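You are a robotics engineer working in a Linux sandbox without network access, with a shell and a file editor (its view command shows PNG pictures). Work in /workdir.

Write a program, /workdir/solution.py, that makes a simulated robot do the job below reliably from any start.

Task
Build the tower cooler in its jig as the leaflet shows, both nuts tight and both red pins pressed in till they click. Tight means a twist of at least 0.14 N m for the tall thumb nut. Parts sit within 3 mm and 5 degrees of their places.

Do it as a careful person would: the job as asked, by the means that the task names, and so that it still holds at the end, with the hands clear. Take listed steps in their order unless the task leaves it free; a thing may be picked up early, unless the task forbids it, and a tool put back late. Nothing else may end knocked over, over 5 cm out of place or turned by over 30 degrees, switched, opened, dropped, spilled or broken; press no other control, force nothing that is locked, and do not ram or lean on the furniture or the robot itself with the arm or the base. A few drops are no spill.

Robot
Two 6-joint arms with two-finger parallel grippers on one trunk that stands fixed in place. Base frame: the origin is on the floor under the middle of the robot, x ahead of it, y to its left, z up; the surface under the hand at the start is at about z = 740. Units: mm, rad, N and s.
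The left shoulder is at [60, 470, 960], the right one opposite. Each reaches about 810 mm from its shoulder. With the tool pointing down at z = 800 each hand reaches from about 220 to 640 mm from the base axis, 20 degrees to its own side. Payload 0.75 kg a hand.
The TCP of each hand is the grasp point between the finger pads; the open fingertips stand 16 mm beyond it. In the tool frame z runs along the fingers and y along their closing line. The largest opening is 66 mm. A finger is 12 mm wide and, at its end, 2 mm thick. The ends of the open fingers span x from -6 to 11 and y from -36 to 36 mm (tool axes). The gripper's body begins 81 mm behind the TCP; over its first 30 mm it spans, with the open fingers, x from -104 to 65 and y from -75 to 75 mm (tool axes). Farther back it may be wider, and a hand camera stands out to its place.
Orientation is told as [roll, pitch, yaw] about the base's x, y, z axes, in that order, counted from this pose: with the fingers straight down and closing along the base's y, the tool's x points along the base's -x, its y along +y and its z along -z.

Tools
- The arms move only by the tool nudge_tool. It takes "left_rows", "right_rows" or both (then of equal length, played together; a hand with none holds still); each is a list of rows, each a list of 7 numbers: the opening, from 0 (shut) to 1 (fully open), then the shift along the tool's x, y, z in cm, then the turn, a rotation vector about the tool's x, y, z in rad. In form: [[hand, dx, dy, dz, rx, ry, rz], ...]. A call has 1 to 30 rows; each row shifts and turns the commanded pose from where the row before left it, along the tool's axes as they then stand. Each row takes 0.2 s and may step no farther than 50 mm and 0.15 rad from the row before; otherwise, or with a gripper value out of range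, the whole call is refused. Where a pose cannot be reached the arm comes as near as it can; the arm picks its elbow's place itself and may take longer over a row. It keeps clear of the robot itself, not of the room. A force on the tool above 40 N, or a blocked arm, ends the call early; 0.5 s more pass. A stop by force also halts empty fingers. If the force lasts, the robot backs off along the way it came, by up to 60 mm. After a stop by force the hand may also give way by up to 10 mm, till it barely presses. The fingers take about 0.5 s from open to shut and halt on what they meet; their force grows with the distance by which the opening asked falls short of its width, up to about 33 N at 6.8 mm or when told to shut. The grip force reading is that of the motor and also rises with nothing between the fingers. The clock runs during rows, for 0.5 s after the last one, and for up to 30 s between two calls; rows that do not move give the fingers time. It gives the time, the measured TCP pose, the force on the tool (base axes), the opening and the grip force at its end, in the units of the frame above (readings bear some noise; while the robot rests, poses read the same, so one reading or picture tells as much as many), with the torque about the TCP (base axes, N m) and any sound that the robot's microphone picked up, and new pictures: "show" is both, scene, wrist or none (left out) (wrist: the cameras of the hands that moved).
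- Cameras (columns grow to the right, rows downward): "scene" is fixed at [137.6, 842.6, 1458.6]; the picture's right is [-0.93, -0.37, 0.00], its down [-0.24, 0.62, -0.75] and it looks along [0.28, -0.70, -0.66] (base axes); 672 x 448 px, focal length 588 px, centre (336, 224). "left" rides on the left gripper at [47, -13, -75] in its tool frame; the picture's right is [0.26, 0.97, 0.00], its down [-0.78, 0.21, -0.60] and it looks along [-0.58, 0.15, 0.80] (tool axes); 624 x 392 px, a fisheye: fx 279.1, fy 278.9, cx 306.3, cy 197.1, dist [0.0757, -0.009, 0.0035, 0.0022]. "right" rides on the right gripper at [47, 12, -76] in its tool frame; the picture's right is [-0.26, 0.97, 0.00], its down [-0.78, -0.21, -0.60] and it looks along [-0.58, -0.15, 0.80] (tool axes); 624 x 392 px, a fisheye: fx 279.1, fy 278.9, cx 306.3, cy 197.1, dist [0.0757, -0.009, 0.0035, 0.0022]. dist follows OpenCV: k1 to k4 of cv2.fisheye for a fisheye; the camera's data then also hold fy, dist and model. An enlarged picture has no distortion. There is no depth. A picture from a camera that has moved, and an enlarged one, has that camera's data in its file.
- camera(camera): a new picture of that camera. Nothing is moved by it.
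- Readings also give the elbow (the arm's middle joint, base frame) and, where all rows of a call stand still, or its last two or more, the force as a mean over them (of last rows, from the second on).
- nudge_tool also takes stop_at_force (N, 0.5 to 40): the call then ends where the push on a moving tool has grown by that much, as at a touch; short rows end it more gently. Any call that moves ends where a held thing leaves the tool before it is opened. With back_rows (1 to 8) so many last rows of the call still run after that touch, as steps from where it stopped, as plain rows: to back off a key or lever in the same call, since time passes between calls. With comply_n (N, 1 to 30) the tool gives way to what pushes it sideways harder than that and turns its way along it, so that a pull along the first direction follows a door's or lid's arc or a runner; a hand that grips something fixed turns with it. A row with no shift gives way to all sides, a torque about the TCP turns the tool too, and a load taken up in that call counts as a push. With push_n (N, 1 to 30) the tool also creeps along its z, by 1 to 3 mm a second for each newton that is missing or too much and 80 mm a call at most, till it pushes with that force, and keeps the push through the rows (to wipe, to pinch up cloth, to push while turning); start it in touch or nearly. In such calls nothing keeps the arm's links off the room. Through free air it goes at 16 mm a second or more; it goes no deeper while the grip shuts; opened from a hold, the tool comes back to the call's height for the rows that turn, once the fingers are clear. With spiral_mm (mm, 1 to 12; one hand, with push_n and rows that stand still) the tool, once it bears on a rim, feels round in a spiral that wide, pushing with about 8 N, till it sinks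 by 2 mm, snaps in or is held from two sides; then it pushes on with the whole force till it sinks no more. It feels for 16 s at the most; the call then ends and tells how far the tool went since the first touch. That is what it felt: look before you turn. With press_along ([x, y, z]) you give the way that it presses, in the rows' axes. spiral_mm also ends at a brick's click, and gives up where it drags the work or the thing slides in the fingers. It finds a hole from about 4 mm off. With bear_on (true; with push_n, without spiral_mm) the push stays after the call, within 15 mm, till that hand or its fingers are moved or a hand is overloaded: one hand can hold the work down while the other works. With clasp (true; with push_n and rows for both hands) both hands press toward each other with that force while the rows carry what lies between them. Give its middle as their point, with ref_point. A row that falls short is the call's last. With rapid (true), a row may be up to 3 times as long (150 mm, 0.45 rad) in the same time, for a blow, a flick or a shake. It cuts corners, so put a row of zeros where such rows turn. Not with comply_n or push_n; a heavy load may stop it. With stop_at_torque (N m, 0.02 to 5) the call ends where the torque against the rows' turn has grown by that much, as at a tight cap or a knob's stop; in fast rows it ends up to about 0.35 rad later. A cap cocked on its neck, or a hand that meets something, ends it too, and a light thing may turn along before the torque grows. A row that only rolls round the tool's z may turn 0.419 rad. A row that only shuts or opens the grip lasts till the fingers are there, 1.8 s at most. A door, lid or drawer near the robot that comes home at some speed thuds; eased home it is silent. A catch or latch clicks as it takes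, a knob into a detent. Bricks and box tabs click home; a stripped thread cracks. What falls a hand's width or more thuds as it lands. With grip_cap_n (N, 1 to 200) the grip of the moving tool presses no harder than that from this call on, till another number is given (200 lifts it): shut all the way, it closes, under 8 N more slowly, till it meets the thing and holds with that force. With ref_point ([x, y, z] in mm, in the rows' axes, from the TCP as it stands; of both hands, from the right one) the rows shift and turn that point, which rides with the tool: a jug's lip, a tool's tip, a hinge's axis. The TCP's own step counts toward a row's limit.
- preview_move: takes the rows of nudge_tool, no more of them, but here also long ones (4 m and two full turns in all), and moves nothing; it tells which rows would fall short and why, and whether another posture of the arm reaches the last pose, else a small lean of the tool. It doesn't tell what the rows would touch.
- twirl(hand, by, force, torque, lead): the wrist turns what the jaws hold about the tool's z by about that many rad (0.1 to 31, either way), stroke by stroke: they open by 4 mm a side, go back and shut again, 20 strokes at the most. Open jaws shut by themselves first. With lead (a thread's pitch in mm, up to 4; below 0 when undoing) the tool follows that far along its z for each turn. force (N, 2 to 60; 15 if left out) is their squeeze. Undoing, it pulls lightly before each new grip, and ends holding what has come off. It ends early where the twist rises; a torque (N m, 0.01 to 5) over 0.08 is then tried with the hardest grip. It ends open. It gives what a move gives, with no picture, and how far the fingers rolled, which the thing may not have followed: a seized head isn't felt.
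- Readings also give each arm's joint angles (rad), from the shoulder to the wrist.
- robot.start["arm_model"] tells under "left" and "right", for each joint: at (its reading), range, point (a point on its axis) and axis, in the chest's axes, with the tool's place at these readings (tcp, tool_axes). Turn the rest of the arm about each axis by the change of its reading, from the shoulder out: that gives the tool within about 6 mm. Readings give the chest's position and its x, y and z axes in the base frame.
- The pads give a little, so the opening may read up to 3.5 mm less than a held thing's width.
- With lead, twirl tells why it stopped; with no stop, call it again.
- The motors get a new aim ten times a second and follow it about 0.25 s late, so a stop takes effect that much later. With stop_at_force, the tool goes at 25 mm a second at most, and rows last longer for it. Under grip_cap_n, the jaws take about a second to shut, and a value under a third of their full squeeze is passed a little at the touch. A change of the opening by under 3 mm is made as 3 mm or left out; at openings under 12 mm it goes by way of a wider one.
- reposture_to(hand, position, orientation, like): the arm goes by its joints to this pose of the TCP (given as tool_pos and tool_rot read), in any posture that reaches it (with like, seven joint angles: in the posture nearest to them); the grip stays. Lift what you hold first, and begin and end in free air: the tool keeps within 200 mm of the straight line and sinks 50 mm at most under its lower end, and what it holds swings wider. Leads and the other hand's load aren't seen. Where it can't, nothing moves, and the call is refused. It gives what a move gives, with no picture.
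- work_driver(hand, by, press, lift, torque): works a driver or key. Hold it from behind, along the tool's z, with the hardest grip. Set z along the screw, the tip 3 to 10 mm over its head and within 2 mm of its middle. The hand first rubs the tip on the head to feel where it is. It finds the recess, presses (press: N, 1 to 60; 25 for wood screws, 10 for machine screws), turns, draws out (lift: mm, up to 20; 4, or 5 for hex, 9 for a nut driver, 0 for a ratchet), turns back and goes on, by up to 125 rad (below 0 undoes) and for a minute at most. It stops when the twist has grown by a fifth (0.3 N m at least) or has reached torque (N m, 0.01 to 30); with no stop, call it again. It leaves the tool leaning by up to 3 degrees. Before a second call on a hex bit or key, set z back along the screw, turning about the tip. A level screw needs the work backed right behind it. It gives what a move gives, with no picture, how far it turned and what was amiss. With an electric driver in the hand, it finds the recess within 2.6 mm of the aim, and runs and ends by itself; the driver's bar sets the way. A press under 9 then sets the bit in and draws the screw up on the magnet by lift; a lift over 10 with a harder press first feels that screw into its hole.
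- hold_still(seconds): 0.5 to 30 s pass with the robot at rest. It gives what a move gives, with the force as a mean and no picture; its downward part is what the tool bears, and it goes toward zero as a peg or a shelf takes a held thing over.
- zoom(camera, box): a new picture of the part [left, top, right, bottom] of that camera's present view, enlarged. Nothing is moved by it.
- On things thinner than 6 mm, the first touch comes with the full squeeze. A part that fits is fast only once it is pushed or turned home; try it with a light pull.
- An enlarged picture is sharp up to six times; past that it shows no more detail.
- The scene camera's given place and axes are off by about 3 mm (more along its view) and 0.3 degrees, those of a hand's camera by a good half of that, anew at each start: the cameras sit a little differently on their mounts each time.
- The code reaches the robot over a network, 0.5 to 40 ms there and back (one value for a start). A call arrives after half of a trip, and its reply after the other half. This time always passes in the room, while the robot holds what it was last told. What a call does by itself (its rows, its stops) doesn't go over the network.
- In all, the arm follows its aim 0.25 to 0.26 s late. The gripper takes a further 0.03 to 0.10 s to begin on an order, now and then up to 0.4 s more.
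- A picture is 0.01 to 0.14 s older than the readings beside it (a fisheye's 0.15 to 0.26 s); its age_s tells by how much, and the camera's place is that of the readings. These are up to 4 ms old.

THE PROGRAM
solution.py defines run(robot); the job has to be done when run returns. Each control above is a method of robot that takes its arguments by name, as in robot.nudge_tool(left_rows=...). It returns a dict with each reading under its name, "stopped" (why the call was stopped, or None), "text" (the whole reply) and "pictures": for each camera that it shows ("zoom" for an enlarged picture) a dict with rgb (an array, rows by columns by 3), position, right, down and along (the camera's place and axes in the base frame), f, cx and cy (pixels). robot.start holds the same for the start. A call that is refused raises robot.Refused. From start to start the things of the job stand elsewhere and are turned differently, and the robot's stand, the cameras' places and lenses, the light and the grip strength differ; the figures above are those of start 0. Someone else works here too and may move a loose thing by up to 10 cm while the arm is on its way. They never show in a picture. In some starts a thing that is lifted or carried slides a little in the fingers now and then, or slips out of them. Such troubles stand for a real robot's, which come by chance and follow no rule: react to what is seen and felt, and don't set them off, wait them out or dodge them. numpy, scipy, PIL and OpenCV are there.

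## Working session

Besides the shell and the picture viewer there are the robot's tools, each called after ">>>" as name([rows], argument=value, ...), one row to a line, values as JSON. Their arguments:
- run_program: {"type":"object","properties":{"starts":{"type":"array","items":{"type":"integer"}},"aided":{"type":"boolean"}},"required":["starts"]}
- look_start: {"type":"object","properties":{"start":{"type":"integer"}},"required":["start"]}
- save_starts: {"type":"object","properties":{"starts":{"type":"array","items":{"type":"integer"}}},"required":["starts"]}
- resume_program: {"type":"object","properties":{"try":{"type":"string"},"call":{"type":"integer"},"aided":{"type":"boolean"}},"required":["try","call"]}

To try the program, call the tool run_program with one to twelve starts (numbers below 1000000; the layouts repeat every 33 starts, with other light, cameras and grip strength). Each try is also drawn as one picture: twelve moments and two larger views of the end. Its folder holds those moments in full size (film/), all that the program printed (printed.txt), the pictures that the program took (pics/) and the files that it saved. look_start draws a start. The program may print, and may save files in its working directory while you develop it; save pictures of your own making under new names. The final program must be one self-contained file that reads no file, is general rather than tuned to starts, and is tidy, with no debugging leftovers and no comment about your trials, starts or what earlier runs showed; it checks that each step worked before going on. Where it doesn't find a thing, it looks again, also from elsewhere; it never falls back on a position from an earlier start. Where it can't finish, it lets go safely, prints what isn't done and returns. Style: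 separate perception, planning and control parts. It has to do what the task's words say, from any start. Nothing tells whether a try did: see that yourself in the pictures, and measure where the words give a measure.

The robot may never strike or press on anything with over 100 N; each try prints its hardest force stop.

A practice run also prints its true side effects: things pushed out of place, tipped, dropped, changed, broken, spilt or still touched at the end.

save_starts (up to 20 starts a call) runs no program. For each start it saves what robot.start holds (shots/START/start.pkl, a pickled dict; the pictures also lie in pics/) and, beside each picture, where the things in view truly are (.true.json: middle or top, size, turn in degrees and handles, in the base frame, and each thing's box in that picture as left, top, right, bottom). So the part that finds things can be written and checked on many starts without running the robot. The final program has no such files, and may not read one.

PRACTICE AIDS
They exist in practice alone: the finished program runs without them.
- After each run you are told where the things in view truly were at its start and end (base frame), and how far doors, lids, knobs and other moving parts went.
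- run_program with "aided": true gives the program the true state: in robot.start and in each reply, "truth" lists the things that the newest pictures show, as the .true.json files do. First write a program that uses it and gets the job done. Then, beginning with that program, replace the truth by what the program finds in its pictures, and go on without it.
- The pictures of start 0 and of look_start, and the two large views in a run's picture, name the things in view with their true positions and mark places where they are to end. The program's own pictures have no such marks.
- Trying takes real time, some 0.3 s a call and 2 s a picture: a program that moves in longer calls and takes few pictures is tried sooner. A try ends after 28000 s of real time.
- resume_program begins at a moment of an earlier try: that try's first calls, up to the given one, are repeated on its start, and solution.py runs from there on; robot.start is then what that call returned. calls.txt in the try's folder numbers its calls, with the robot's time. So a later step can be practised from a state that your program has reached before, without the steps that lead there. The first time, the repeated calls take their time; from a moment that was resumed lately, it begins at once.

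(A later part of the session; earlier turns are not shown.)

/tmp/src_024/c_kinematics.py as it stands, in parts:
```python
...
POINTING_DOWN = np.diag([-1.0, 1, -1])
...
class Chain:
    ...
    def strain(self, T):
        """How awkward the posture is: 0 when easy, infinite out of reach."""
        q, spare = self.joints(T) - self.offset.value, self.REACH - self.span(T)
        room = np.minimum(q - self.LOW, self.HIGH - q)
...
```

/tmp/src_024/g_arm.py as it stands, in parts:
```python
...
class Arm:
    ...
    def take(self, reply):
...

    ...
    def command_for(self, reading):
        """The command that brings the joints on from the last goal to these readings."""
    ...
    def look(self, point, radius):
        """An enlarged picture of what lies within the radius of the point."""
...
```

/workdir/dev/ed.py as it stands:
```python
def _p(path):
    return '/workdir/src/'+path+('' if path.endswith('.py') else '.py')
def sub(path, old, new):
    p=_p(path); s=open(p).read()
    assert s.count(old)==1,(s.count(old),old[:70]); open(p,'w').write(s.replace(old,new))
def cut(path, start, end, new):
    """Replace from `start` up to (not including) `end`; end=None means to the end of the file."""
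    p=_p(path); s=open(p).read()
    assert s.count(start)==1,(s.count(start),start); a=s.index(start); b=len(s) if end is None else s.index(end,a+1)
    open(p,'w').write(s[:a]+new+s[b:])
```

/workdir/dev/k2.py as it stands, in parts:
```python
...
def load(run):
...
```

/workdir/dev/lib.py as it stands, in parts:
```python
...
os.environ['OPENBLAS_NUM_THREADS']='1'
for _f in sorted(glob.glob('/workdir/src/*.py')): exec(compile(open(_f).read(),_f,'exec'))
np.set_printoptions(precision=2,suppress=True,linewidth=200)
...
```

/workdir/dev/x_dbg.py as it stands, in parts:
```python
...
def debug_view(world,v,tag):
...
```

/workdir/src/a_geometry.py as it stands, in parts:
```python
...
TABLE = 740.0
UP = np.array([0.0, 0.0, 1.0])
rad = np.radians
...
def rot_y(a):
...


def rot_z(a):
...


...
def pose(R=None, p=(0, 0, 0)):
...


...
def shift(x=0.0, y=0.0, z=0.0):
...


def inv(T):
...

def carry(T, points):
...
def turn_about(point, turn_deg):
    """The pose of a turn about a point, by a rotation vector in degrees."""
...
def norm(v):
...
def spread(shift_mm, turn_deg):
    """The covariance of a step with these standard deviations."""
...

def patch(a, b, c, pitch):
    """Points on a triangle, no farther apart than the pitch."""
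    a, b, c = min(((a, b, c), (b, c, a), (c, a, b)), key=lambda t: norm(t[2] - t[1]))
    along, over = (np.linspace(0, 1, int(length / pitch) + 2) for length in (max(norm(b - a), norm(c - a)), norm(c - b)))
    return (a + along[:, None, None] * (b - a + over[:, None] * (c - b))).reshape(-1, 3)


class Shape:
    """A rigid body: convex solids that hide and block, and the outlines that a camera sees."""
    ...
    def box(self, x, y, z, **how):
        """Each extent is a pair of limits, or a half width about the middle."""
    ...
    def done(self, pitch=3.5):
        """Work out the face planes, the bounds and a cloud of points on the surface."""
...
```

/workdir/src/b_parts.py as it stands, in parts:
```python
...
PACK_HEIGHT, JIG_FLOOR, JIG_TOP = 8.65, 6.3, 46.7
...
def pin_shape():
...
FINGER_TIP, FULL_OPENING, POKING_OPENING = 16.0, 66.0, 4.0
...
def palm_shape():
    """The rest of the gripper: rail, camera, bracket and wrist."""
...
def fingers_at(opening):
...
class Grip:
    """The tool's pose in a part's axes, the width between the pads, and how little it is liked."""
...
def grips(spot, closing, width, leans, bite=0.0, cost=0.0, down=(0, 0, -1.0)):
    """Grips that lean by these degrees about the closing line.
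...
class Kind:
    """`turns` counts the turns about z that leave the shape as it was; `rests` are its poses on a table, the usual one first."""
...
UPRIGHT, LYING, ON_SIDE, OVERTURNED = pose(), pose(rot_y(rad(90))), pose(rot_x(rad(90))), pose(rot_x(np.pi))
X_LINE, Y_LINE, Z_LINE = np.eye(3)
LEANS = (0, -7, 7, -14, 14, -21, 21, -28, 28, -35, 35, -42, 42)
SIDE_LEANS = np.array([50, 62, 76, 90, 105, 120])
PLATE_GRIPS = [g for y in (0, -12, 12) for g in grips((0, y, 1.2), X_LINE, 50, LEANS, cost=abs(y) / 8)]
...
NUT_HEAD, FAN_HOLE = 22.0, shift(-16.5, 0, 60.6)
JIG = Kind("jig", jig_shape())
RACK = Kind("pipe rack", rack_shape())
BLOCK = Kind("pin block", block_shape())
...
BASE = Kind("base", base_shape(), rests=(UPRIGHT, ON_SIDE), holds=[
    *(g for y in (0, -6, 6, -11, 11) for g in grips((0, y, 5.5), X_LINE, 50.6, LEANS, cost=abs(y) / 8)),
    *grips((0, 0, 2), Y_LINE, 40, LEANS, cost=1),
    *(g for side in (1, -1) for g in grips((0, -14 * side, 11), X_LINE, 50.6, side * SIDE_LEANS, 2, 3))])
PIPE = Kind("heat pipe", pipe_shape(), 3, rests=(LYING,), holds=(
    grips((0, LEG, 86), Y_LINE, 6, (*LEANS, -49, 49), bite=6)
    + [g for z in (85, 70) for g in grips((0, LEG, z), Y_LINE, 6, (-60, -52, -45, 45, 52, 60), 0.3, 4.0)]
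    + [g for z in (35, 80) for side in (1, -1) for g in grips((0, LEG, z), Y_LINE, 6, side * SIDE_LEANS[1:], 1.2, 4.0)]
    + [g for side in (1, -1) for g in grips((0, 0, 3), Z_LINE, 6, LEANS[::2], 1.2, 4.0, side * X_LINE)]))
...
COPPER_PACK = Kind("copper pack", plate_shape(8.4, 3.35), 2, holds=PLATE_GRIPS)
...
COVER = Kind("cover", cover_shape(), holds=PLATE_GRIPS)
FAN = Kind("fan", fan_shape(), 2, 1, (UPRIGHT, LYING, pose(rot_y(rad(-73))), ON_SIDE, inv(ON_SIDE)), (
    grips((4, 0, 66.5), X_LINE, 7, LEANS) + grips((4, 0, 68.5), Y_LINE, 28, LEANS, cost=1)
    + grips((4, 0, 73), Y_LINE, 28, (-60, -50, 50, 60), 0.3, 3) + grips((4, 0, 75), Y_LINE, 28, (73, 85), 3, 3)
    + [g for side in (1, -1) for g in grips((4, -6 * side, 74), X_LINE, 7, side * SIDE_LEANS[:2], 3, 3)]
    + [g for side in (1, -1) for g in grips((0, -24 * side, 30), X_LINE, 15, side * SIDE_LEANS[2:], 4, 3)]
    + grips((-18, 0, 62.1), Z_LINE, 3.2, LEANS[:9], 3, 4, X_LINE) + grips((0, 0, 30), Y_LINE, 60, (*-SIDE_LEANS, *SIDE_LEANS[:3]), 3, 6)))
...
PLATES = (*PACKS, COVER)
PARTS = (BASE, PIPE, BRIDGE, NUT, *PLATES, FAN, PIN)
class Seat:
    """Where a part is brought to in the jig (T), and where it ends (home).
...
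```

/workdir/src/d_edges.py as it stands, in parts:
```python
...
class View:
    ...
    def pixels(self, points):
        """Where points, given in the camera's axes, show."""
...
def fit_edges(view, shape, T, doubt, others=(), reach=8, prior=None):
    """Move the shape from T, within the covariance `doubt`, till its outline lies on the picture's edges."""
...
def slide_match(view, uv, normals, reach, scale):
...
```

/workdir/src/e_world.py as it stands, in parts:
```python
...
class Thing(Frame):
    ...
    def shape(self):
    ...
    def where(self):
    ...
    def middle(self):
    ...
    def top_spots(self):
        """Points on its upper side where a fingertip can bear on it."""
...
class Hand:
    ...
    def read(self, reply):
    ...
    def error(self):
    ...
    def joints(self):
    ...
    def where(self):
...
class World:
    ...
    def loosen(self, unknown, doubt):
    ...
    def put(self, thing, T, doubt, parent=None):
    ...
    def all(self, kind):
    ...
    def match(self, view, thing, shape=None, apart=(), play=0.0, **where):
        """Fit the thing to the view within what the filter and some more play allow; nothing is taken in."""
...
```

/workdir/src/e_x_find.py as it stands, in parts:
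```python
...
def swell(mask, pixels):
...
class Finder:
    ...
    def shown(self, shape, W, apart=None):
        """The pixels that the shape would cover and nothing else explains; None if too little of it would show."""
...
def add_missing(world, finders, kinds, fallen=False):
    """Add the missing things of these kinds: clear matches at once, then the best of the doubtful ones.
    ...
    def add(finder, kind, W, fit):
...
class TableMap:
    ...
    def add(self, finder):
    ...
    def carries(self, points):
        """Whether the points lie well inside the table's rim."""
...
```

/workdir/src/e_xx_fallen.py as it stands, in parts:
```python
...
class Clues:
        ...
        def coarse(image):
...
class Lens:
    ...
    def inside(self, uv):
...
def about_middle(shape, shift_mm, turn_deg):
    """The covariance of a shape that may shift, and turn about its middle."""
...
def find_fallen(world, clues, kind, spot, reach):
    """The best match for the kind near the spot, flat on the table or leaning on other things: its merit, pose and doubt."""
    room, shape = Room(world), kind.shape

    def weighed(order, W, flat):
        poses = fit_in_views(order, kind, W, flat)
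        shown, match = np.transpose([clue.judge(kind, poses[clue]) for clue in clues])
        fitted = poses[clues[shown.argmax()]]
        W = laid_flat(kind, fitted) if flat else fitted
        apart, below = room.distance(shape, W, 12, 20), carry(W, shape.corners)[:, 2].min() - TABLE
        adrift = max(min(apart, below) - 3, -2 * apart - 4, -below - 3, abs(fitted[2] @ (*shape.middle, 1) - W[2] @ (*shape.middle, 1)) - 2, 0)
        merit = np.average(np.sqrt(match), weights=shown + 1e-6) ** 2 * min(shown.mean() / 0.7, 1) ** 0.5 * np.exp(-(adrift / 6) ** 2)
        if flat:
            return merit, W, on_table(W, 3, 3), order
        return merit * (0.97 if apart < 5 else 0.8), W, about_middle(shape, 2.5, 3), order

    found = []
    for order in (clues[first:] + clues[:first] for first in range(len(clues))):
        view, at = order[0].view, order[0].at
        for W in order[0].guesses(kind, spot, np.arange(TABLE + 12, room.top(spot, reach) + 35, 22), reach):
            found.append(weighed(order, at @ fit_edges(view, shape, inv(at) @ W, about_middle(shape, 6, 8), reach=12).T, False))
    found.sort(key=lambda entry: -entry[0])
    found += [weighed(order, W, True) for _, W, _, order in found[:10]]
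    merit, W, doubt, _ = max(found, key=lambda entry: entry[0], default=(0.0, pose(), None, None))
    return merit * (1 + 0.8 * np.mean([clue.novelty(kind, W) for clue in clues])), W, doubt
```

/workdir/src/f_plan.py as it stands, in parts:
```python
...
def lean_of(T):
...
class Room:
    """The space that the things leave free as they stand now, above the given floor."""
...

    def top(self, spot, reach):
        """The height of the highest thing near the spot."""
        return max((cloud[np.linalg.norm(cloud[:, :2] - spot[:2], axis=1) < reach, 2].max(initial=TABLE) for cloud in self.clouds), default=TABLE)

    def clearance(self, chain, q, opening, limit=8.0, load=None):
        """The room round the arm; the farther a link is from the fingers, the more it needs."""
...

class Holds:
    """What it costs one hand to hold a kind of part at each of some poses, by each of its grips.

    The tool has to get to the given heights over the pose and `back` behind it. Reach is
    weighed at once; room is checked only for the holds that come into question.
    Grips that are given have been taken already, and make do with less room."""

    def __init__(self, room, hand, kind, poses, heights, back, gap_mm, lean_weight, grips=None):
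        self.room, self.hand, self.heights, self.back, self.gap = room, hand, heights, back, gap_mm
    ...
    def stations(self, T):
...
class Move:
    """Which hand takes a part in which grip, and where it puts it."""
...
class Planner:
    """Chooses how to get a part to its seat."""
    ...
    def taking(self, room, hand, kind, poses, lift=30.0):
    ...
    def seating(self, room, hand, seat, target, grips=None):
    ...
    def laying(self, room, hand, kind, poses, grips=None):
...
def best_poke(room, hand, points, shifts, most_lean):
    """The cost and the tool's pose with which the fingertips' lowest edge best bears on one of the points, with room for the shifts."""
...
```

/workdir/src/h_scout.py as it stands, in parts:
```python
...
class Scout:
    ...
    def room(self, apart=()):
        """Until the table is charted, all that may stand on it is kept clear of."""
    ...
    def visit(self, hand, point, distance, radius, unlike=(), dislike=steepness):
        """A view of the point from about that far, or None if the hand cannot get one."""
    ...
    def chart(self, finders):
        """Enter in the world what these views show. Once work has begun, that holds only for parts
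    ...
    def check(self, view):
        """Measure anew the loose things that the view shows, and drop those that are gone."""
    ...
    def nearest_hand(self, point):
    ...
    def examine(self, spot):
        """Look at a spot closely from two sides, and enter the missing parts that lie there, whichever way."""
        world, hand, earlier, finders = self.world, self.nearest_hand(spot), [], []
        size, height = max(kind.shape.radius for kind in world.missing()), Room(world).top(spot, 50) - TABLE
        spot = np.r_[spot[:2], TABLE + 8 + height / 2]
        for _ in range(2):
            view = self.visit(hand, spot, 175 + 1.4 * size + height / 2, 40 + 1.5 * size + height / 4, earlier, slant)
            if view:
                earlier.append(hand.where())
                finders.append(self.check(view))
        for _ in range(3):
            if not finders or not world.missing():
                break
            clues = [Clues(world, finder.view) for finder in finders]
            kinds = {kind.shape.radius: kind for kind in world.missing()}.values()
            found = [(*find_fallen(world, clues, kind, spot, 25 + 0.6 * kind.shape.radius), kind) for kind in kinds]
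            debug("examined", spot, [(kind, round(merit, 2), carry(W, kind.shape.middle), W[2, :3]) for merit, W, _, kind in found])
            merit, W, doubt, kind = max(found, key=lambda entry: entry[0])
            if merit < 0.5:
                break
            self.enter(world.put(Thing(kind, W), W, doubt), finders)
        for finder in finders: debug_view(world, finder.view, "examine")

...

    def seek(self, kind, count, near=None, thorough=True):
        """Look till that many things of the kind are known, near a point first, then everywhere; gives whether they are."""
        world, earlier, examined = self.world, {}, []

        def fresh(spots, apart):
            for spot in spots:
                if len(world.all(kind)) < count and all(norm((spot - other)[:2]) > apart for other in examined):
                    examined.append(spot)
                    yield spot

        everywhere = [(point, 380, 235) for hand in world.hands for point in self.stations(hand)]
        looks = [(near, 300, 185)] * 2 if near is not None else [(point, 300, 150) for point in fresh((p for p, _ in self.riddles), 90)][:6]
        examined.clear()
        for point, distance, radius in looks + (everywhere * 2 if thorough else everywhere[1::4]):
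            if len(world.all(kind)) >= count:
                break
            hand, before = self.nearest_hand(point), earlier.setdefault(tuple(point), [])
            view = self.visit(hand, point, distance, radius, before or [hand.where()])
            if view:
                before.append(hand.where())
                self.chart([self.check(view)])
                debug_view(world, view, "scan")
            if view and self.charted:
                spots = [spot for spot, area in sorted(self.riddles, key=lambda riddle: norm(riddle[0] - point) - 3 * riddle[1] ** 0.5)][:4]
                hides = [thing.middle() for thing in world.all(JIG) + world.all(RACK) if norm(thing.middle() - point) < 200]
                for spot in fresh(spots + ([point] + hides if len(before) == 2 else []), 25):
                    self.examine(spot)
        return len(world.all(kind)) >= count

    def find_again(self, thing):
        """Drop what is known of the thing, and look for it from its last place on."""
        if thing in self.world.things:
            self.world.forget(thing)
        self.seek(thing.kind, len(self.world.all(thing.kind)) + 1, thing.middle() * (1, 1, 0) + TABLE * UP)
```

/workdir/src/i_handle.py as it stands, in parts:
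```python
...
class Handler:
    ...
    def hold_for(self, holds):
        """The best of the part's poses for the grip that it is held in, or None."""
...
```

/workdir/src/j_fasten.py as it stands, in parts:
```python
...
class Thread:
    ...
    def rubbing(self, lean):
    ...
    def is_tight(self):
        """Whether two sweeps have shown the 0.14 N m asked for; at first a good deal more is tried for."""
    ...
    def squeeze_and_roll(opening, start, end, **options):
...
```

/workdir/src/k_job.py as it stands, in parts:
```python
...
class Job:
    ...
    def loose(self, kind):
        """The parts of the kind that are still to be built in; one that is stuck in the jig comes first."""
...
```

View /workdir/v/m.png

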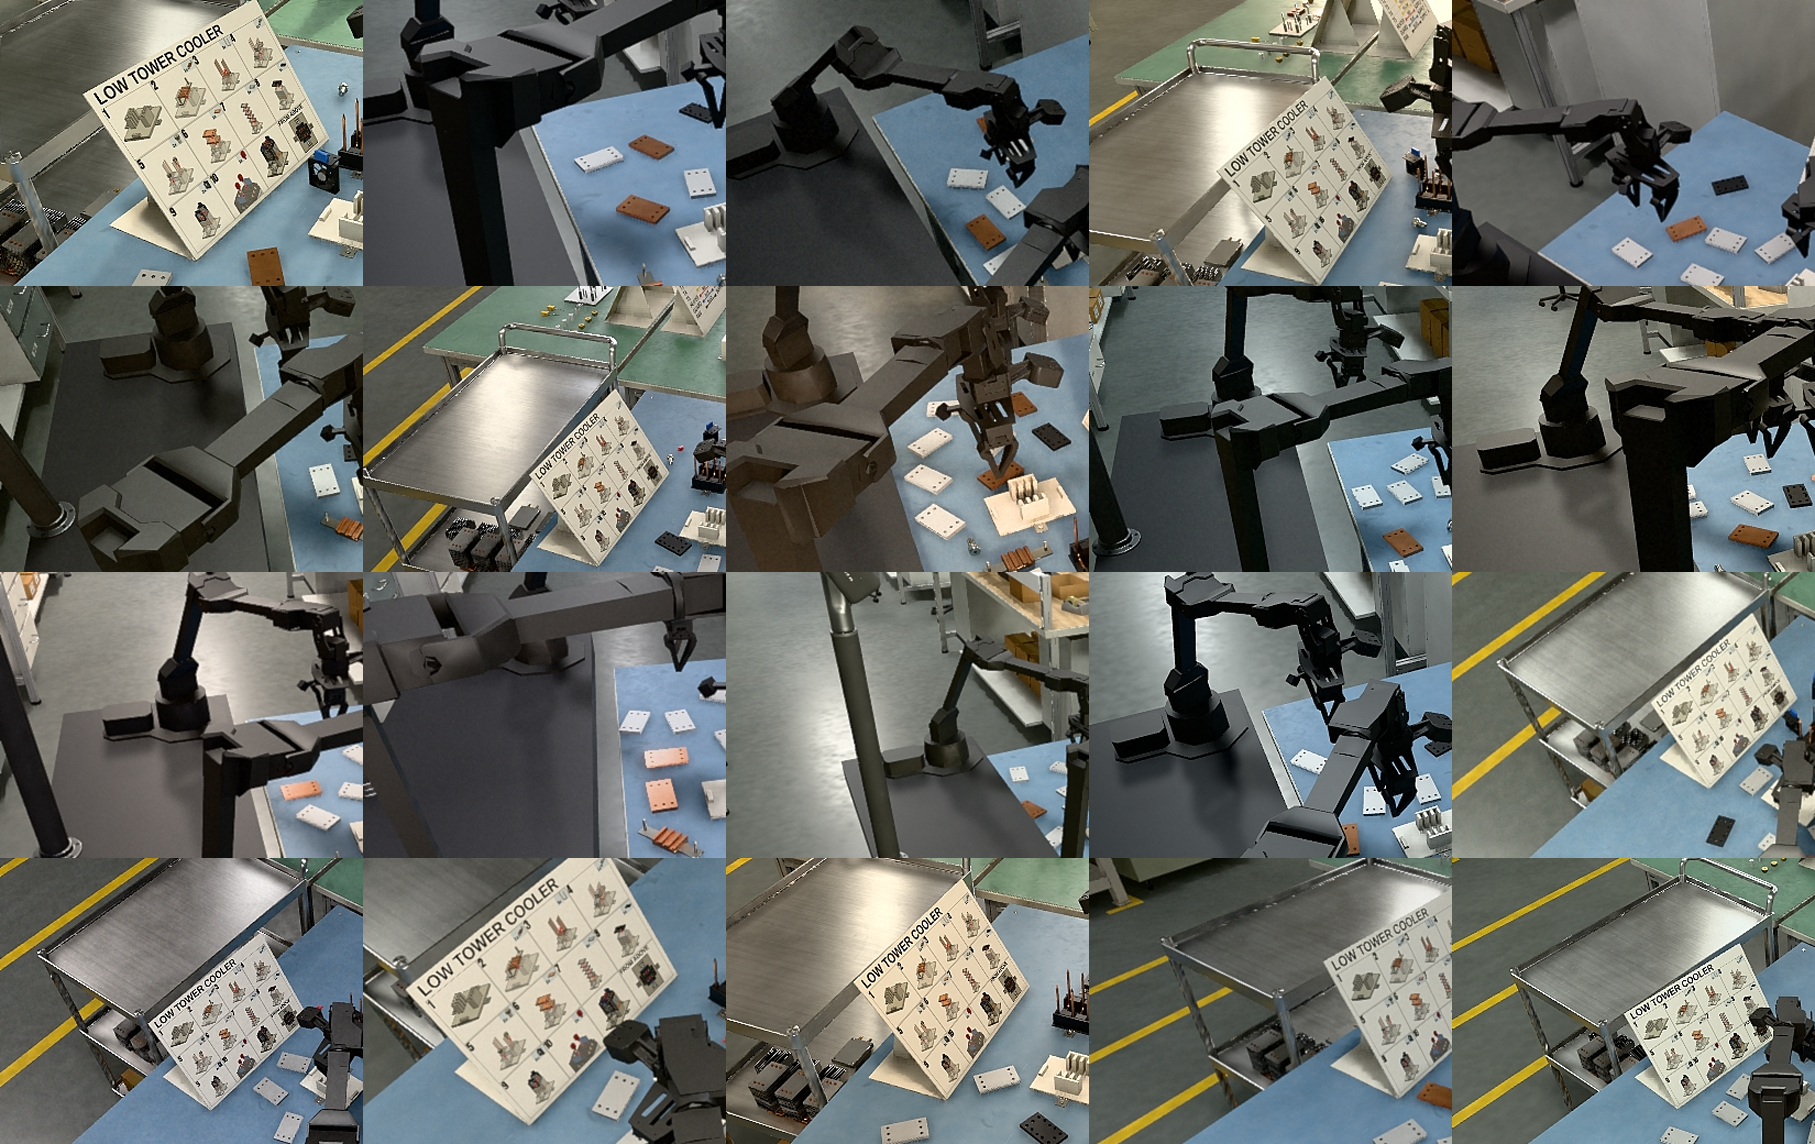

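```bash
cd /workdir; cp -r src src_030; awk 'length>120 && !/debug/ {print FILENAME":"FNR": "length}' src/*.py | awk '{c[$2>140?"gt140":$2>130?"gt130":"gt120"]++} END{for(k in c)print k,c[k]}'; grep -n "debug" src/*.py | grep -v "^\S*\s*debug" | cut -c1-150
```

```text
gt120 40
gt130 28
gt140 4
src/e_x_find.py:184:            if kind and merit > 0.15: debug('blob', uv.mean(0).round(), round(area), kind, round(merit, 2), round(fit.score, 2), W
src/e_x_find.py:291:        if thing.kind is not kinds[index]: debug("plate", thing.T[:2, 3].round(), thing.kind, "->", kinds[index], np.round(thing.t
src/h_scout.py:97:        for finder in finders: debug_view(world, finder.view, "survey")
src/h_scout.py:157:        for finder in finders: debug_view(world, finder.view, "examine")
```

```bash
cd /workdir; awk 'length>120 && !/debug/ {print substr(FILENAME,5,4)":"FNR": "$0}' src/*.py
```

```text
a_ge:114:     along, over = (np.linspace(0, 1, int(length / pitch) + 2) for length in (max(norm(b - a), norm(c - a)), norm(c - b)))
b_pa:155:     """`turns` counts the turns about z that leave the shape as it was; `rests` are its poses on a table, the usual one first."""
b_pa:185: PLATE_GRIPS += [g for y, z in ((0, 4.2), (-14, 4.2), (14, 4.2), (-26, 2), (26, 2)) for g in grips((0, y, z), X_LINE, 50, LEANS, cost=5 + abs(y) / 8)]
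b_pa:207:     grips((0, 0, 26.5), Y_LINE, NUT_HEAD, range(0, 136, 5), bite=5) + grips((0, 0, 30), Y_LINE, NUT_HEAD, range(10, 35, 3), 3.5, 1.0)
b_pa:217:     + grips((-18, 0, 62.1), Z_LINE, 3.2, LEANS[:9], 3, 4, X_LINE) + grips((0, 0, 30), Y_LINE, 60, (*-SIDE_LEANS, *SIDE_LEANS[:3]), 3, 6)))
b_pa:218: PIN = Kind("red pin", pin_shape(), 2, 24, (LYING, OVERTURNED), grips((0, 0, 16), Y_LINE, 14, range(0, 136, 5), bite=2.5), 2.5)
b_pa:232:         self.kind, self.guide, self.entry, self.short, self.travel, self.aside = kind, guide, entry, short, travel, aside
b_pa:254:             *(Seat(kind, PIPE, 0, z, tips - z, min(20, cover - z)) for kind, z in zip(plates, packs + PACK_HEIGHT * np.arange(8))),
d_ed:150:         xy = np.clip(np.round((uv + 0.5) / self.scale - 0.5).astype(int) + self.reach + 1, 0, np.array(self.windows.shape[2:0:-1]) - 1)
e_wo:46:         spots = [middle + along * side * self.shape.radius for side in ((0, -0.4, 0.4) if self.kind in PLATES else (0,))]
e_wo:49:         return [np.r_[spot[:2], cloud[np.linalg.norm(cloud[:, :2] - spot[:2], axis=1) < 6, 2].max(initial=TABLE)] for spot in spots]
e_wo:218:             other = max((self.match(view, thing, play=play, start=T @ change, most=28) for change in changes), key=lambda f: f.score)
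e_x_:77:             if thing is not apart and thing.kind in kinds and (thing.parent is self.view.hand or not isinstance(thing.parent, Hand)):
e_x_:82:         """The pixels that show neither the table nor a known thing, or that have the kind's colour where they should not."""
e_x_:85:         for tint, kinds in ((colours.red, (PIN,)), (colours.copper, (BASE, PIPE, COPPER_PACK)), (colours.black, (FAN, COVER, RACK, BLOCK))):
e_x_:114:         if shown.sum() < max(0.5 * inside.sum(), 30) or view.inside(view.pixels(carry(T, kind.shape.cloud))).mean() < 0.8:
e_x_:131:         slide, score = slide_match(view, at, normals, np.clip(reach * size, 6, 140), 2 if size < 45 else 4 if size < 120 else 8)
e_x_:207:             thing.tints.append((np.median(colours.light[shown]), np.percentile(colours.warmth[shown], 70) - colours.white))
e_x_:245:         return [group[len(group) // 2] for group in groups if sum(kind.count - len(world.all(kind)) for kind in group) > 0]
e_x_:279:     """Tell the loose plates apart by their colours in all views so far: in a single one, they may glare or be shaded."""
e_x_:313:         self.points = np.dstack([*(np.indices(self.SIZE) * self.CELL + self.CORNER[:, None, None]), np.full(self.SIZE, TABLE)])
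e_x_:334:         return tuple(np.clip(((points[..., :2] - self.CORNER) / self.CELL).round().astype(int), 0, np.array(self.SIZE) - 1).T)
e_xx:23:         self.things = [(thing.shape, inv(view.at) @ thing.where(), -1.0) for thing in world.things if not isinstance(thing.parent, Hand)]
e_xx:41:         new = [np.minimum(layer, layer * (1 - 0.8 * coarse(swell(old, scale // 4)))) for layer, old in zip(edges, self.old)]
e_xx:138:     """The best match for the kind near the spot, flat on the table or leaning on other things: its merit, pose and doubt."""
e_xx:147:         adrift = max(min(apart, below) - 3, -2 * apart - 4, -below - 3, abs(fitted[2] @ (*shape.middle, 1) - W[2] @ (*shape.middle, 1)) - 2, 0)
e_xx:148:         merit = np.average(np.sqrt(match), weights=shown + 1e-6) ** 2 * min(shown.mean() / 0.7, 1) ** 0.5 * np.exp(-(adrift / 6) ** 2)
e_xx:157:             found.append(weighed(order, at @ fit_edges(view, shape, inv(at) @ W, about_middle(shape, 6, 8), reach=12).T, False))
e_y_:36:             self.world.loosen(guide, spread(0.1, (0.1, 0.4, 0.2)) if guide.kind is PIPE else spread((0.3, 0.3, 0), (0, 0, 0.2)))
e_y_:43:         """Fit the seat's part at the expected height over its home, or wherever else it shows better; gives whether it is seen."""
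e_y_:99:     tilts = [turn_about(thing.shape.middle, 10 * rot_z(side)[:, 0] @ thing.T[:3, :3]) for side in rad(np.arange(0, 360, 45))]
f_pl:11: TRUNK = Shape().box((0, 181), 600, (TABLE, 845)).box((0, 140), (380, 560), (845, 960)).box((0, 140), (-560, -380), (845, 960)).done(50)
f_pl:12: HAND_CLOUD = palm_shape().add(FINGERS[0], shift(y=FULL_OPENING / 2)).add(FINGERS[1], shift(y=-FULL_OPENING / 2)).done(16).cloud
f_pl:25:         self.lows, self.highs = (np.reshape([limit(cloud, 0) for cloud in self.clouds], (-1, 3)) for limit in (np.min, np.max))
f_pl:41:         return max((cloud[np.linalg.norm(cloud[:, :2] - spot[:2], axis=1) < reach, 2].max(initial=TABLE) for cloud in self.clouds), default=TABLE)
f_pl:83:     """Joint angles at which the camera looks at the point from a way that is liked, otherwise than from the given tool poses."""
f_pl:126:         run = np.cumsum(np.linalg.norm(np.diff(tools, axis=0), axis=1) + 60 * np.abs(np.diff([start] + path, axis=0)).max(1))
f_pl:219:         return Move(self.hand, Grip(inv(part) @ self.take.tools[index], chosen.width, chosen.cost), self.put.parts[target, 0], cost)
f_pl:272:         cost = np.linalg.norm(table.points[..., :2] - near[:2], axis=2) + 3 * np.maximum(kind.shape.radius + 30 - free, 0)
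f_pl:296:             poses += [W for W in turned if room.distance(kind.shape, W, 9, 20) > 8 and self.table.carries(carry(W, kind.shape.corners))]
f_pl:316:             return room.distance(thing.shape, shift(*pull) @ W, 4, 20) > need and self.table.carries(np.array([middle + 1.2 * pull]))
f_pl:322:         """For a thing that no grip reaches: a hand, its pose with the fingertips on the thing, and a shift along the table.
f_pl:359:         takes = [self.taking(about, hand, kind, [thing.where()], 45.0 if thing.parent else 30.0) for hand in world.hands]
f_pl:369:             first, second, last = (list(map(Transfer, *ends)) for ends in ((takes, lays), (retakes, lays), (retakes, seats)))
f_pl:375:         """One of the things, its next move (None if no grip reaches it), and whether that leads straight to the seat."""
f_pl:407:     for height, reach, need, enough in ((25.5, 580, 2, 11), (29.5, 587, 2, 4), (29.5, 587, 1, 3), (30, 593, 1, 3), (31, 597, -0.5, 0)):
f_pl:409:             axes = np.array([pose(rot_z(side) @ rot_y(lean) @ POINTING_DOWN, foot + height * UP) for lean in rad(np.arange(40))])
f_pl:424:     """The cost and the tool's pose with which the fingertips' lowest edge best bears on one of the points, with room for the shifts."""
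f_pl:425:     ways = itertools.product(rad(np.arange(0, most_lean + 1, 4)), rad(np.arange(0, 360, 15)), rad(np.arange(0, 360, 45)))
f_pl:430:     cost = 6 * lean_of(tools) ** 2 + 12 * tools[:, 2, 1] ** 2 + np.max([hand.chain.strain(shift(*by) @ tools) for by in shifts], axis=0)
f_pl:432:         if all(room.clearance(hand.chain, hand.chain.joints(shift(*by) @ tools[index]), POKING_OPENING, 4) > 3 for by in shifts[::-1]):
g_ar:39:         return rad([[-0.12, -weight, -0.6, -0.1, -0.2, -0.15], [0.12, -0.12 * weight, -0.1, 0.1, 0.12, 0.15]]) + self.trim
g_ar:179:         commands = [self.command_for(self.chain.joints(shift(*(pull * k / count)) @ start) - self.hand.error()) for k in range(count + 1)]
h_sc:115:         add_missing(world, finders, [BLOCK, *(kind for kind in PARTS if (kind.round if self.charted else kind is not PIPE))], self.charted)
h_sc:118:         self.riddles = [(point, area) for finder in finders for kind in kinds for point, area in finder.riddles(kind) if self.table.carries(point)]
h_sc:172:         """Look till that many things of the kind are known, near a point first, then everywhere; gives whether they are."""
h_sc:182:         looks = [(near, 300, 185)] * 2 if near is not None else [(point, 300, 150) for point in fresh((p for p, _ in self.riddles), 90)][:6]
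h_sc:194:                 spots = [spot for spot, area in sorted(self.riddles, key=lambda riddle: norm(riddle[0] - point) - 3 * riddle[1] ** 0.5)][:4]
h_sc:195:                 hides = [thing.middle() for thing in world.all(JIG) + world.all(RACK) if norm(thing.middle() - point) < 200]
i_ha:21:         world, view = self.world, arm.look(thing.middle(), max(thing.shape.radius + 22, 60 * (thing.parent is self.jig)))
i_ha:52:         gap_mm = next((g for g in (8, 6.5) if room.clearance(chain, chain.joints(T), grip.width + 2 * g) > 3), Planner.PICK_GAP)
i_ha:92:         W = self.hold_for(self.planner.laying(Room(world), hand, thing.kind, poses, [Grip(inv(thing.T), hand.width, 0)]))
i_ha:138:         pokes = [(*best_poke(room, hand, thing.top_spots()[:1], (30 * UP, -4 * UP), 36), hand) for hand in self.world.hands]
i_ha:155:         W = self.hold_for(self.planner.seating(Room(world), hand, seat, self.jig.T @ seat.T, [Grip(inv(thing.T), hand.width, 0)]))
i_ha:157:             hand.shunned += [self.jig.T @ seat.T @ twin @ inv(thing.T) for twin in thing.kind.twins if not thing.kind.round]
i_ha:190:             ways = np.c_[np.cos(turn), np.sin(turn), rad(0.5) * np.sin(1.5 * turn)] * size * np.abs(np.sin(turn / 4))[:, None] ** 0.5
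i_ha:238:         """Yield views of a thing in the jig: from where the hand is, unless it is to be seen aslant, then from elsewhere."""
j_fa:18:         return min(np.median(self.running[-40:]), 0.04 + 0.45 * np.sin(lean)) if len(self.running) > 2 else 0.35 * np.sin(lean)
j_fa:22:         return len(self.bearing) > 1 and sorted(self.bearing)[-2] >= np.interp(len(self.bearing), (2, 14, 50), (0.22, 0.17, 0.145))
j_fa:44:     while not thread.is_tight() and arm.hand.width > NUT_HEAD - 9 and thread.to_go > min(first, 0) - 3 and len(thread.bearing) < 90:
j_fa:54:             twist = squeeze_and_roll(opening, start, span / 2, stop_at_torque=thread.BEARING * (1 + bool(doubt)) + thread.rubbing(lean))
k_jo:79:                 near = [thing for thing in self.loose(seat.kind) if thing not in left and norm(thing.middle() - jig.middle()) < 260]
```

```bash
cd /workdir; cat > /tmp/e.py <<'E'
import glob,re
SPEC=r'''
@a_ge:114
    lengths = max(norm(b - a), norm(c - a)), norm(c - b)
    along, over = (np.linspace(0, 1, int(length / pitch) + 2) for length in lengths)
@b_pa:155
    """A sort of thing.

    `turns` counts the turns about z that leave the shape as it was; `rests` are its poses on a table,
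    the usual one first."""
@b_pa:185
PLATE_GRIPS += [g for y, z in ((0, 4.2), (-14, 4.2), (14, 4.2), (-26, 2), (26, 2))
                for g in grips((0, y, z), X_LINE, 50, LEANS, cost=5 + abs(y) / 8)]
@b_pa:207
    grips((0, 0, 26.5), Y_LINE, NUT_HEAD, range(0, 136, 5), bite=5)
    + grips((0, 0, 30), Y_LINE, NUT_HEAD, range(10, 35, 3), 3.5, 1.0)
@b_pa:217
    + grips((-18, 0, 62.1), Z_LINE, 3.2, LEANS[:9], 3, 4, X_LINE)
    + grips((0, 0, 30), Y_LINE, 60, (*-SIDE_LEANS, *SIDE_LEANS[:3]), 3, 6)))
@b_pa:218
PIN = Kind("red pin", pin_shape(), 2, 24, (LYING, OVERTURNED), pitch=2.5,
           holds=grips((0, 0, 16), Y_LINE, 14, range(0, 136, 5), bite=2.5))
@b_pa:232
        self.kind, self.guide, self.entry = kind, guide, entry
        self.short, self.travel, self.aside = short, travel, aside
@b_pa:254
            *(Seat(kind, PIPE, 0, z, tips - z, min(20, cover - z))
              for kind, z in zip(plates, packs + PACK_HEIGHT * np.arange(8))),
@d_ed:150
        xy = np.round((uv + 0.5) / self.scale - 0.5).astype(int) + self.reach + 1
        xy = np.clip(xy, 0, np.array(self.windows.shape[2:0:-1]) - 1)
@e_wo:46
        sides = (0, -0.4, 0.4) if self.kind in PLATES else (0,)
        spots = [middle + along * side * self.shape.radius for side in sides]
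@e_wo:49
        return [np.r_[spot[:2], height_near(cloud, spot, 6)] for spot in spots]
@e_wo:218
            fits = [self.match(view, thing, play=play, start=T @ change, most=28) for change in changes]
            other = max(fits, key=lambda other: other.score)
@e_x_:77
            in_sight = thing.parent is self.view.hand or not isinstance(thing.parent, Hand)
            if thing is not apart and thing.kind in kinds and in_sight:
@e_x_:82
        """The pixels that show neither the table nor a known thing, or the kind's colour where it should not be."""
@e_x_:85
        for tint, kinds in ((colours.red, (PIN,)), (colours.copper, (BASE, PIPE, COPPER_PACK)),
                            (colours.black, (FAN, COVER, RACK, BLOCK))):
@e_x_:114
        in_view = view.inside(view.pixels(carry(T, kind.shape.cloud))).mean()
        if shown.sum() < max(0.5 * inside.sum(), 30) or in_view < 0.8:
@e_x_:131
        scale = 2 if size < 45 else 4 if size < 120 else 8
        slide, score = slide_match(view, at, normals, np.clip(reach * size, 6, 140), scale)
@e_x_:207
            warmth = np.percentile(colours.warmth[shown], 70) - colours.white
            thing.tints.append((np.median(colours.light[shown]), warmth))
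@e_x_:245
        return [group[len(group) // 2] for group in groups
                if sum(kind.count - len(world.all(kind)) for kind in group) > 0]
@e_x_:279
    """Tell the loose plates apart by their colours in all views so far: in a single one they may glare or be shaded."""
@e_x_:313
        grid = np.indices(self.SIZE) * self.CELL + self.CORNER[:, None, None]
        self.points = np.dstack([*grid, np.full(self.SIZE, TABLE)])
@e_x_:334
        cells = ((points[..., :2] - self.CORNER) / self.CELL).round().astype(int)
        return tuple(np.clip(cells, 0, np.array(self.SIZE) - 1).T)
@e_xx:23
        self.things = [(thing.shape, inv(view.at) @ thing.where(), -1.0)
                       for thing in world.things if not isinstance(thing.parent, Hand)]
@e_xx:41
        new = [np.minimum(layer, layer * (1 - 0.8 * coarse(swell(old, scale // 4))))
               for layer, old in zip(edges, self.old)]
@e_xx:138
    """The merit, pose and doubt of the best match for the kind near the spot, flat or leaning on other things."""
@e_xx:147
        lifted = abs((fitted[2] - W[2]) @ (*shape.middle, 1))
        adrift = max(min(apart, below) - 3, -2 * apart - 4, -below - 3, lifted - 2, 0)
@e_xx:148
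        merit = np.average(np.sqrt(match), weights=shown + 1e-6) ** 2
        merit *= min(shown.mean() / 0.7, 1) ** 0.5 * np.exp(-(adrift / 6) ** 2)
@e_xx:157
            fit = fit_edges(view, shape, inv(at) @ W, about_middle(shape, 6, 8), reach=12)
            found.append(weighed(order, at @ fit.T, False))
@e_y_:36
            play = spread(0.1, (0.1, 0.4, 0.2)) if guide.kind is PIPE else spread((0.3, 0.3, 0), (0, 0, 0.2))
            self.world.loosen(guide, play)
@e_y_:43
        """Fit the seat's part at the expected height, or wherever it shows better; gives whether it is seen."""
@e_y_:99
    tilts = [turn_about(thing.shape.middle, 10 * rot_z(side)[:, 0] @ thing.T[:3, :3])
             for side in rad(np.arange(0, 360, 45))]
@f_pl:11
TRUNK = (Shape().box((0, 181), 600, (TABLE, 845))
         .box((0, 140), (380, 560), (845, 960)).box((0, 140), (-560, -380), (845, 960)).done(50))
@f_pl:12
HAND_CLOUD = palm_shape().add(*fingers_at(FULL_OPENING)[0]).add(*fingers_at(FULL_OPENING)[1]).done(16).cloud
@f_pl:25
        self.lows = np.reshape([cloud.min(0) for cloud in self.clouds], (-1, 3))
        self.highs = np.reshape([cloud.max(0) for cloud in self.clouds], (-1, 3))
@f_pl:41
        return max((height_near(cloud, spot, reach) for cloud in self.clouds), default=TABLE)
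@f_pl:83
    """Joint angles at which the camera sees the point from a way that is liked, and unlike from these tool poses."""
@f_pl:126
        turns = np.abs(np.diff([start] + path, axis=0)).max(1)
        run = np.cumsum(np.linalg.norm(np.diff(tools, axis=0), axis=1) + 60 * turns)
@f_pl:219
        grip = Grip(inv(part) @ self.take.tools[index], chosen.width, chosen.cost)
        return Move(self.hand, grip, self.put.parts[target, 0], cost)
@f_pl:272
        cost = np.linalg.norm(table.points[..., :2] - near[:2], axis=2)
        cost += 3 * np.maximum(kind.shape.radius + 30 - free, 0)
@f_pl:296
            poses += [W for W in turned
                      if room.distance(kind.shape, W, 9, 20) > 8 and self.table.carries(carry(W, kind.shape.corners))]
@f_pl:316
            roomy = room.distance(thing.shape, shift(*pull) @ W, 4, 20) > need
            return roomy and self.table.carries(np.array([middle + 1.2 * pull]))
@f_pl:322
        """For a thing that no grip reaches: a hand, its pose with the fingertips on the thing, and a level shift.
@f_pl:359
        takes = [self.taking(about, hand, kind, [thing.where()], 45.0 if thing.parent else 30.0)
                 for hand in world.hands]
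@f_pl:369
            first, second, last = (list(map(Transfer, *ends))
                                   for ends in ((takes, lays), (retakes, lays), (retakes, seats)))
@f_pl:375
        """One of the things, its next move (None if no grip reaches it), and whether that leads to the seat."""
@f_pl:407
    for height, reach, need, enough in ((25.5, 580, 2, 11), (29.5, 587, 2, 4), (29.5, 587, 1, 3),
                                        (30, 593, 1, 3), (31, 597, -0.5, 0)):
@f_pl:409
            axes = np.array([pose(rot_z(side) @ rot_y(lean) @ POINTING_DOWN, foot + height * UP)
                             for lean in rad(np.arange(40))])
@f_pl:424
    """The cost and the tool's pose at which the fingertips best bear on one of the points, with room for the shifts."""
@f_pl:425
    ways = itertools.product(*(rad(np.arange(0, end, by)) for end, by in ((most_lean + 1, 4), (360, 15), (360, 45))))
@f_pl:430
    cost = 6 * lean_of(tools) ** 2 + 12 * tools[:, 2, 1] ** 2
    cost += np.max([hand.chain.strain(shift(*by) @ tools) for by in shifts], axis=0)
@f_pl:432
        postures = (hand.chain.joints(shift(*by) @ tools[index]) for by in shifts[::-1])
        if all(room.clearance(hand.chain, q, POKING_OPENING, 4) > 3 for q in postures):
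@g_ar:39
        return self.trim + rad([[-0.12, -weight, -0.6, -0.1, -0.2, -0.15],
                                [0.12, -0.12 * weight, -0.1, 0.1, 0.12, 0.15]])
@g_ar:179
        tools = [shift(*(pull * k / count)) @ start for k in range(count + 1)]
        commands = [self.command_for(self.chain.joints(T) - self.hand.error()) for T in tools]
@h_sc:115
        plain = [kind for kind in PARTS if (kind.round if self.charted else kind is not PIPE)]
        add_missing(world, finders, [BLOCK, *plain], self.charted)
@h_sc:118
        self.riddles = [(point, area) for finder in finders for kind in kinds
                        for point, area in finder.riddles(kind) if self.table.carries(point)]
@i_ha:21
        radius = max(thing.shape.radius + 22, 60 * (thing.parent is self.jig))
        world, view = self.world, arm.look(thing.middle(), radius)
@i_ha:52
        roomy = (g for g in (8, 6.5) if room.clearance(chain, chain.joints(T), grip.width + 2 * g) > 3)
        gap_mm = next(roomy, Planner.PICK_GAP)
@i_ha:92
        W = self.hold_for(self.planner.laying(Room(world), hand, thing.kind, poses, present_grip(hand)))
@i_ha:138
        spot = thing.top_spots()[:1]
        pokes = [(*best_poke(room, hand, spot, (30 * UP, -4 * UP), 36), hand) for hand in self.world.hands]
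@i_ha:155
        W = self.hold_for(self.planner.seating(Room(world), hand, seat, self.jig.T @ seat.T, present_grip(hand)))
@i_ha:157
            if not thing.kind.round:
                hand.shunned += [self.jig.T @ seat.T @ twin @ inv(thing.T) for twin in thing.kind.twins]
@i_ha:190
            ways = np.c_[np.cos(turn), np.sin(turn), rad(0.5) * np.sin(1.5 * turn)]
            ways *= size * np.abs(np.sin(turn / 4))[:, None] ** 0.5
@i_ha:238
        """Yield views of a thing in the jig: from where the hand is (unless aslant), then from elsewhere."""
@j_fa:18
        if len(self.running) < 3:
            return 0.35 * np.sin(lean)
        return min(np.median(self.running[-40:]), 0.04 + 0.45 * np.sin(lean))
@j_fa:22
        wanted = np.interp(len(self.bearing), (2, 14, 50), (0.22, 0.17, 0.145))
        return len(self.bearing) > 1 and sorted(self.bearing)[-2] >= wanted
@j_fa:44
    while (not thread.is_tight() and arm.hand.width > NUT_HEAD - 9
           and thread.to_go > min(first, 0) - 3 and len(thread.bearing) < 90):
@j_fa:54
            limit = thread.BEARING * (1 + bool(doubt)) + thread.rubbing(lean)
            twist = squeeze_and_roll(opening, start, span / 2, stop_at_torque=limit)
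@k_jo:79
                near = [thing for thing in self.loose(seat.kind)
                        if thing not in left and norm(thing.middle() - jig.middle()) < 260]
'''
files={f[13:17]:f for f in glob.glob('/workdir/src/*.py')}
ed={}
for blk in SPEC.split('\n@')[1:]:
    head,body=blk.split('\n',1); k,n=head.split(':'); ed.setdefault(k,{})[int(n)]=body.rstrip('\n')
for k,d in ed.items():
    L=open(files[k]).read().split('\n')
    for n,b in d.items():
        assert len(L[n-1])>120,(k,n); L[n-1]=b
    open(files[k],'w').write('\n'.join(L))
from ed import *
sub('a_geometry','def patch(a, b, c, pitch):','''def height_near(cloud, spot, reach):
    """The height of the highest of the points within this level reach of the spot."""
    return cloud[np.linalg.norm(cloud[:, :2] - spot[:2], axis=1) < reach, 2].max(initial=TABLE)


def patch(a, b, c, pitch):''')
sub('f_plan','class Holds:','''def present_grip(hand):
    """The grip in which the hand holds its load, as a list."""
    return [Grip(inv(hand.load.T), hand.width, 0)]


class Holds:''')
sub('f_plan','def top(self, spot, reach):','def highest(self, spot, reach):')
sub('h_scout','Room(world).top(spot, 50)','Room(world).highest(spot, 50)')
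sub('e_xx_fallen','room.top(spot, reach)','room.highest(spot, reach)')
cut('h_scout','    def seek(self','    def find_again','''    def seek(self, kind, count, near=None, thorough=True):
        """Look till that many of the kind are known, near a point first, then everywhere; gives whether they are."""
        world, earlier, examined = self.world, {}, []

        def fresh(spots, taken, apart):
            for spot in spots:
                if len(world.all(kind)) < count and all(norm((spot - other)[:2]) > apart for other in taken):
                    taken.append(spot)
                    yield spot

        everywhere = [(point, 380, 235) for hand in world.hands for point in self.stations(hand)]
        likely = [(point, 300, 150) for point in fresh([point for point, _ in self.riddles], [], 90)]
        looks = likely[:6] if near is None else [(near, 300, 185)] * 2
        for point, distance, radius in looks + (everywhere * 2 if thorough else everywhere[1::4]):
            if len(world.all(kind)) >= count:
                break
            hand, before = self.nearest_hand(point), earlier.setdefault(tuple(point), [])
            view = self.visit(hand, point, distance, radius, before or [hand.where()])
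            if view:
                before.append(hand.where())
                self.chart([self.check(view)])
                debug_view(world, view, "scan")
            if view and self.charted:
                riddles = sorted(self.riddles, key=lambda riddle: norm(riddle[0] - point) - 3 * riddle[1] ** 0.5)
                spots = [spot for spot, _ in riddles[:4]]
                if len(before) == 2:
                    hides = [thing.middle() for thing in world.all(JIG) + world.all(RACK)]
                    spots += [point] + [spot for spot in hides if norm(spot - point) < 200]
                for spot in fresh(spots, examined, 25):
                    self.examine(spot)
        return len(world.all(kind)) >= count

''')
E
cd dev; PYTHONPATH=. python3 /tmp/e.py; cd ..; awk 'length>120 && !/debug/ {print substr(FILENAME,5,4)":"FNR": "$0}' src/*.py; grep -n "\.top(" dev/*.py | head; cat dev/x_run2.py dev/x_drop.py; head -c 1500 runs/030_start7/printed.txt; ls runs/030_start7 | head -30 | tr '\n' ' '; grep -n "snap\|heard" runs/030_start7/calls.txt | head -5; tail -3 runs/030_start7/calls.txt | cut -c1-300
```

```text
def run(robot):
    robot=Spy(robot); job,fresh=begin(robot)
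    rng=np.random.default_rng(int(abs(robot.start['left_tool_pos'][0]*1000+robot.start['right_tool_pos'][1]*10))+SEED)
    try:
        if fresh: job.prepare()
        while job.to_do and len(job.done)<LAST:
            checkpoint(job)
            DROP['at']=float(rng.choice([105,120,140,160,220])) if rng.random()<CHANCE else None
            job.advance()
            peek(job,'done',job.tower.jig.T[:3,3]+(0,0,70),110)
        checkpoint(job)
    except Exception as e:
        debug(traceback.format_exc()); print(repr(e), 'at step', 19-len(job.to_do))
    DROP['at']=None
    try: job.withdraw()
    except Exception as e: debug(traceback.format_exc()); print(repr(e))
    print(DROP['n'],'forced drops'); finish()
DROP=dict(at=None,n=0)
_play=Arm.play
def _dropping_play(self,rows,**o):
    load=self.hand.load
    if load and self.holds() and DROP['at'] and not o and len(rows)>4:
        run=np.cumsum([10*norm(np.array(r[1:4])) for r in rows])
        if run[-1]>DROP['at'] and run[-1]>100:
            k=int(np.searchsorted(run,DROP['at'])); DROP['at']=None
            rows=[list(r) for r in rows[:k+2]][:30]
            for r in rows[k:]: r[0]=min(1,(self.hand.width+8)/66)
            self.take(self.robot.nudge_tool(**{self.name+'_rows':rows})); self.trim[:]=0
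            self.reposture(self.hand.reading); self.gripped=None; DROP['n']+=1
            debug('DROPPED',load.kind,load.middle())
            raise Mishap(f"the {load.kind} slipped out of the {self.name} hand")
    return _play(self,rows,**o)
Arm.play=_dropping_play
def packed(v):
    return dict(jpg=cv2.imencode('.jpg',v.rgb[...,::-1],[1,95])[1],f=v.f,centre=v.centre,hand=v.hand.name,reading=v.reading,screens=[T for _,T,_ in v.screens],truth=_ST['last'].get('truth'))
the bridge slipped out of the right hand; trying again
the bridge slipped out of the right hand; trying again
the copper pack slipped out of the left hand; trying again
the aluminium pack slipped out of the right hand; trying again
the red pin slipped out of the right hand; trying again
4 forced drops
arm.pkl calls.txt ck_00.pkl ck_01.pkl ck_02.pkl ck_03.pkl ck_04.pkl ck_05.pkl ck_06.pkl ck_07.pkl ck_08.pkl ck_09.pkl ck_10.pkl ck_11.pkl ck_12.pkl ck_13.pkl ck_14.pkl ck_15.pkl ck_16.pkl ck_17.pkl ck_18.pkl ck_19.pkl film film.png log.txt ov pics printed.txt raw solution.py 912 1237.2 s zoom
913 1237.6 s zoom
914 1241.4 s nudge_tool
```

```bash
cd /workdir; for r in 024 025 026 028 029 030; do echo "== $r $(ls -d runs/${r}_* 2>/dev/null | wc -l)"; cat runs/${r}_*/printed.txt 2>/dev/null | sed -E 's/the (left|right) /the X /; s/[0-9]+(\.[0-9]+)?/N/g' | cut -c1-110 | sort | uniq -c | sort -rn | grep -v "slipped\|forced" | head -14; done; grep -h "EXTRA" runs/030_start7/log.txt | cut -c1-140 | sed -E 's/\[[0-9 ]+\]//' | sort | uniq -c | sort -rn | head
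```

```text
== 024 10
      9 the pin has not clicked; trying again
      8 the thumb nut is not where it was; trying again
      5 the red pin cannot be put down as it is held; trying again
      3 the red pin does not sit in its place; trying again
      3 the nut has not become tight; trying again
      2 the fingers have missed the nut; trying again
      2 the fan is not where it was; trying again
      2 the copper pack is not where it was; trying again
      2 the bridge is not where it was; trying again
      2 the X arm was stopped: out of reach; trying again
      1 the thumb nut would not go into its seat; trying again
      1 the red pin would not go into its seat; trying again
      1 the red pin cannot be put down as it is held
      1 the fan does not sit in its place; trying again
== 025 10
      8 AttributeError("'float' object has no attribute 'round'") at step N
      7 the heat pipe cannot be seated as it is held; trying again
      4 the base cannot be seated as it is held; trying again
      3 the heat pipe does not sit in its place; trying again
      1 Stuck('the heat pipe is out of reach') at step N
      1 Stuck('the heat pipe cannot be seated as it is held') at step N
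== 026 10
      6 the hand met something on its way to the aluminium pack; trying again
      5 the fingers have missed the nut; trying again
      3 the thumb nut is not where it was; trying again
      3 the aluminium pack is not where it was; trying again
      2 the red pin lies otherwise than it seemed; trying again
      2 the pin has not clicked; trying again
      1 the hand met something on its way to the thumb nut; trying again
      1 the fan does not sit in its place; trying again
      1 the copper pack is not where it was; trying again
      1 the X arm was stopped: out of reach; trying again
      1 Stuck('the fingers have missed the nut') at step N
      1 Stuck('the bridge is out of reach') at step N
      1 Stuck('the aluminium pack is out of reach') at step N
      1 Stuck('the aluminium pack is not where it was') at step N
== 028 1
      1 ValueError('too many values to unpack (expected N)') at step N
== 029 1
      2 the thumb nut is not where it was; trying again
      1 the thumb nut would not go into its seat; trying again
      1 the X arm was stopped: out of reach; trying again
== 030 10
      4 the thumb nut is not where it was; trying again
      1 the red pin would not go into its seat; trying again
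      1 the pin has not clicked; trying again
      1 the fan does not sit in its place; trying again
      1 the cover is not where it was; trying again
      1 the copper pack is not where it was; trying again
      1 the X arm was stopped: stopped in row N (left hand): the force on the tool passed its limit at N N (the readin
      1 Stuck('the copper pack is out of reach') at step N
      2  EXTRA nudge_tool {'heard': 'thud'}
      2  EXTRA nudge_tool {'heard': 'snap'}
      1  EXTRA nudge_tool {'stopped in row 9 (left hand)': 'the torque grew by the amount asked; the commanded pose is now the measured one
      1  EXTRA nudge_tool {'stopped in row 6 (left hand)': 'the torque grew by the amount asked; the commanded pose is now the measured one
      1  EXTRA nudge_tool {'stopped in row 4 (left hand)': 'the torque grew by the amount asked; the commanded pose is now the measured one
      1  EXTRA nudge_tool {'stopped in row 3 (left hand)': 'the torque grew by the amount asked; the commanded pose is now the measured one
      1  EXTRA nudge_tool {'stopped in row 2 (right hand)': 'the held thing left the tool; the commanded pose is now the measured one'}
      1  EXTRA nudge_tool {'stopped in row 2 (left hand)': 'the torque grew by the amount asked; the commanded pose is now the measured one
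```

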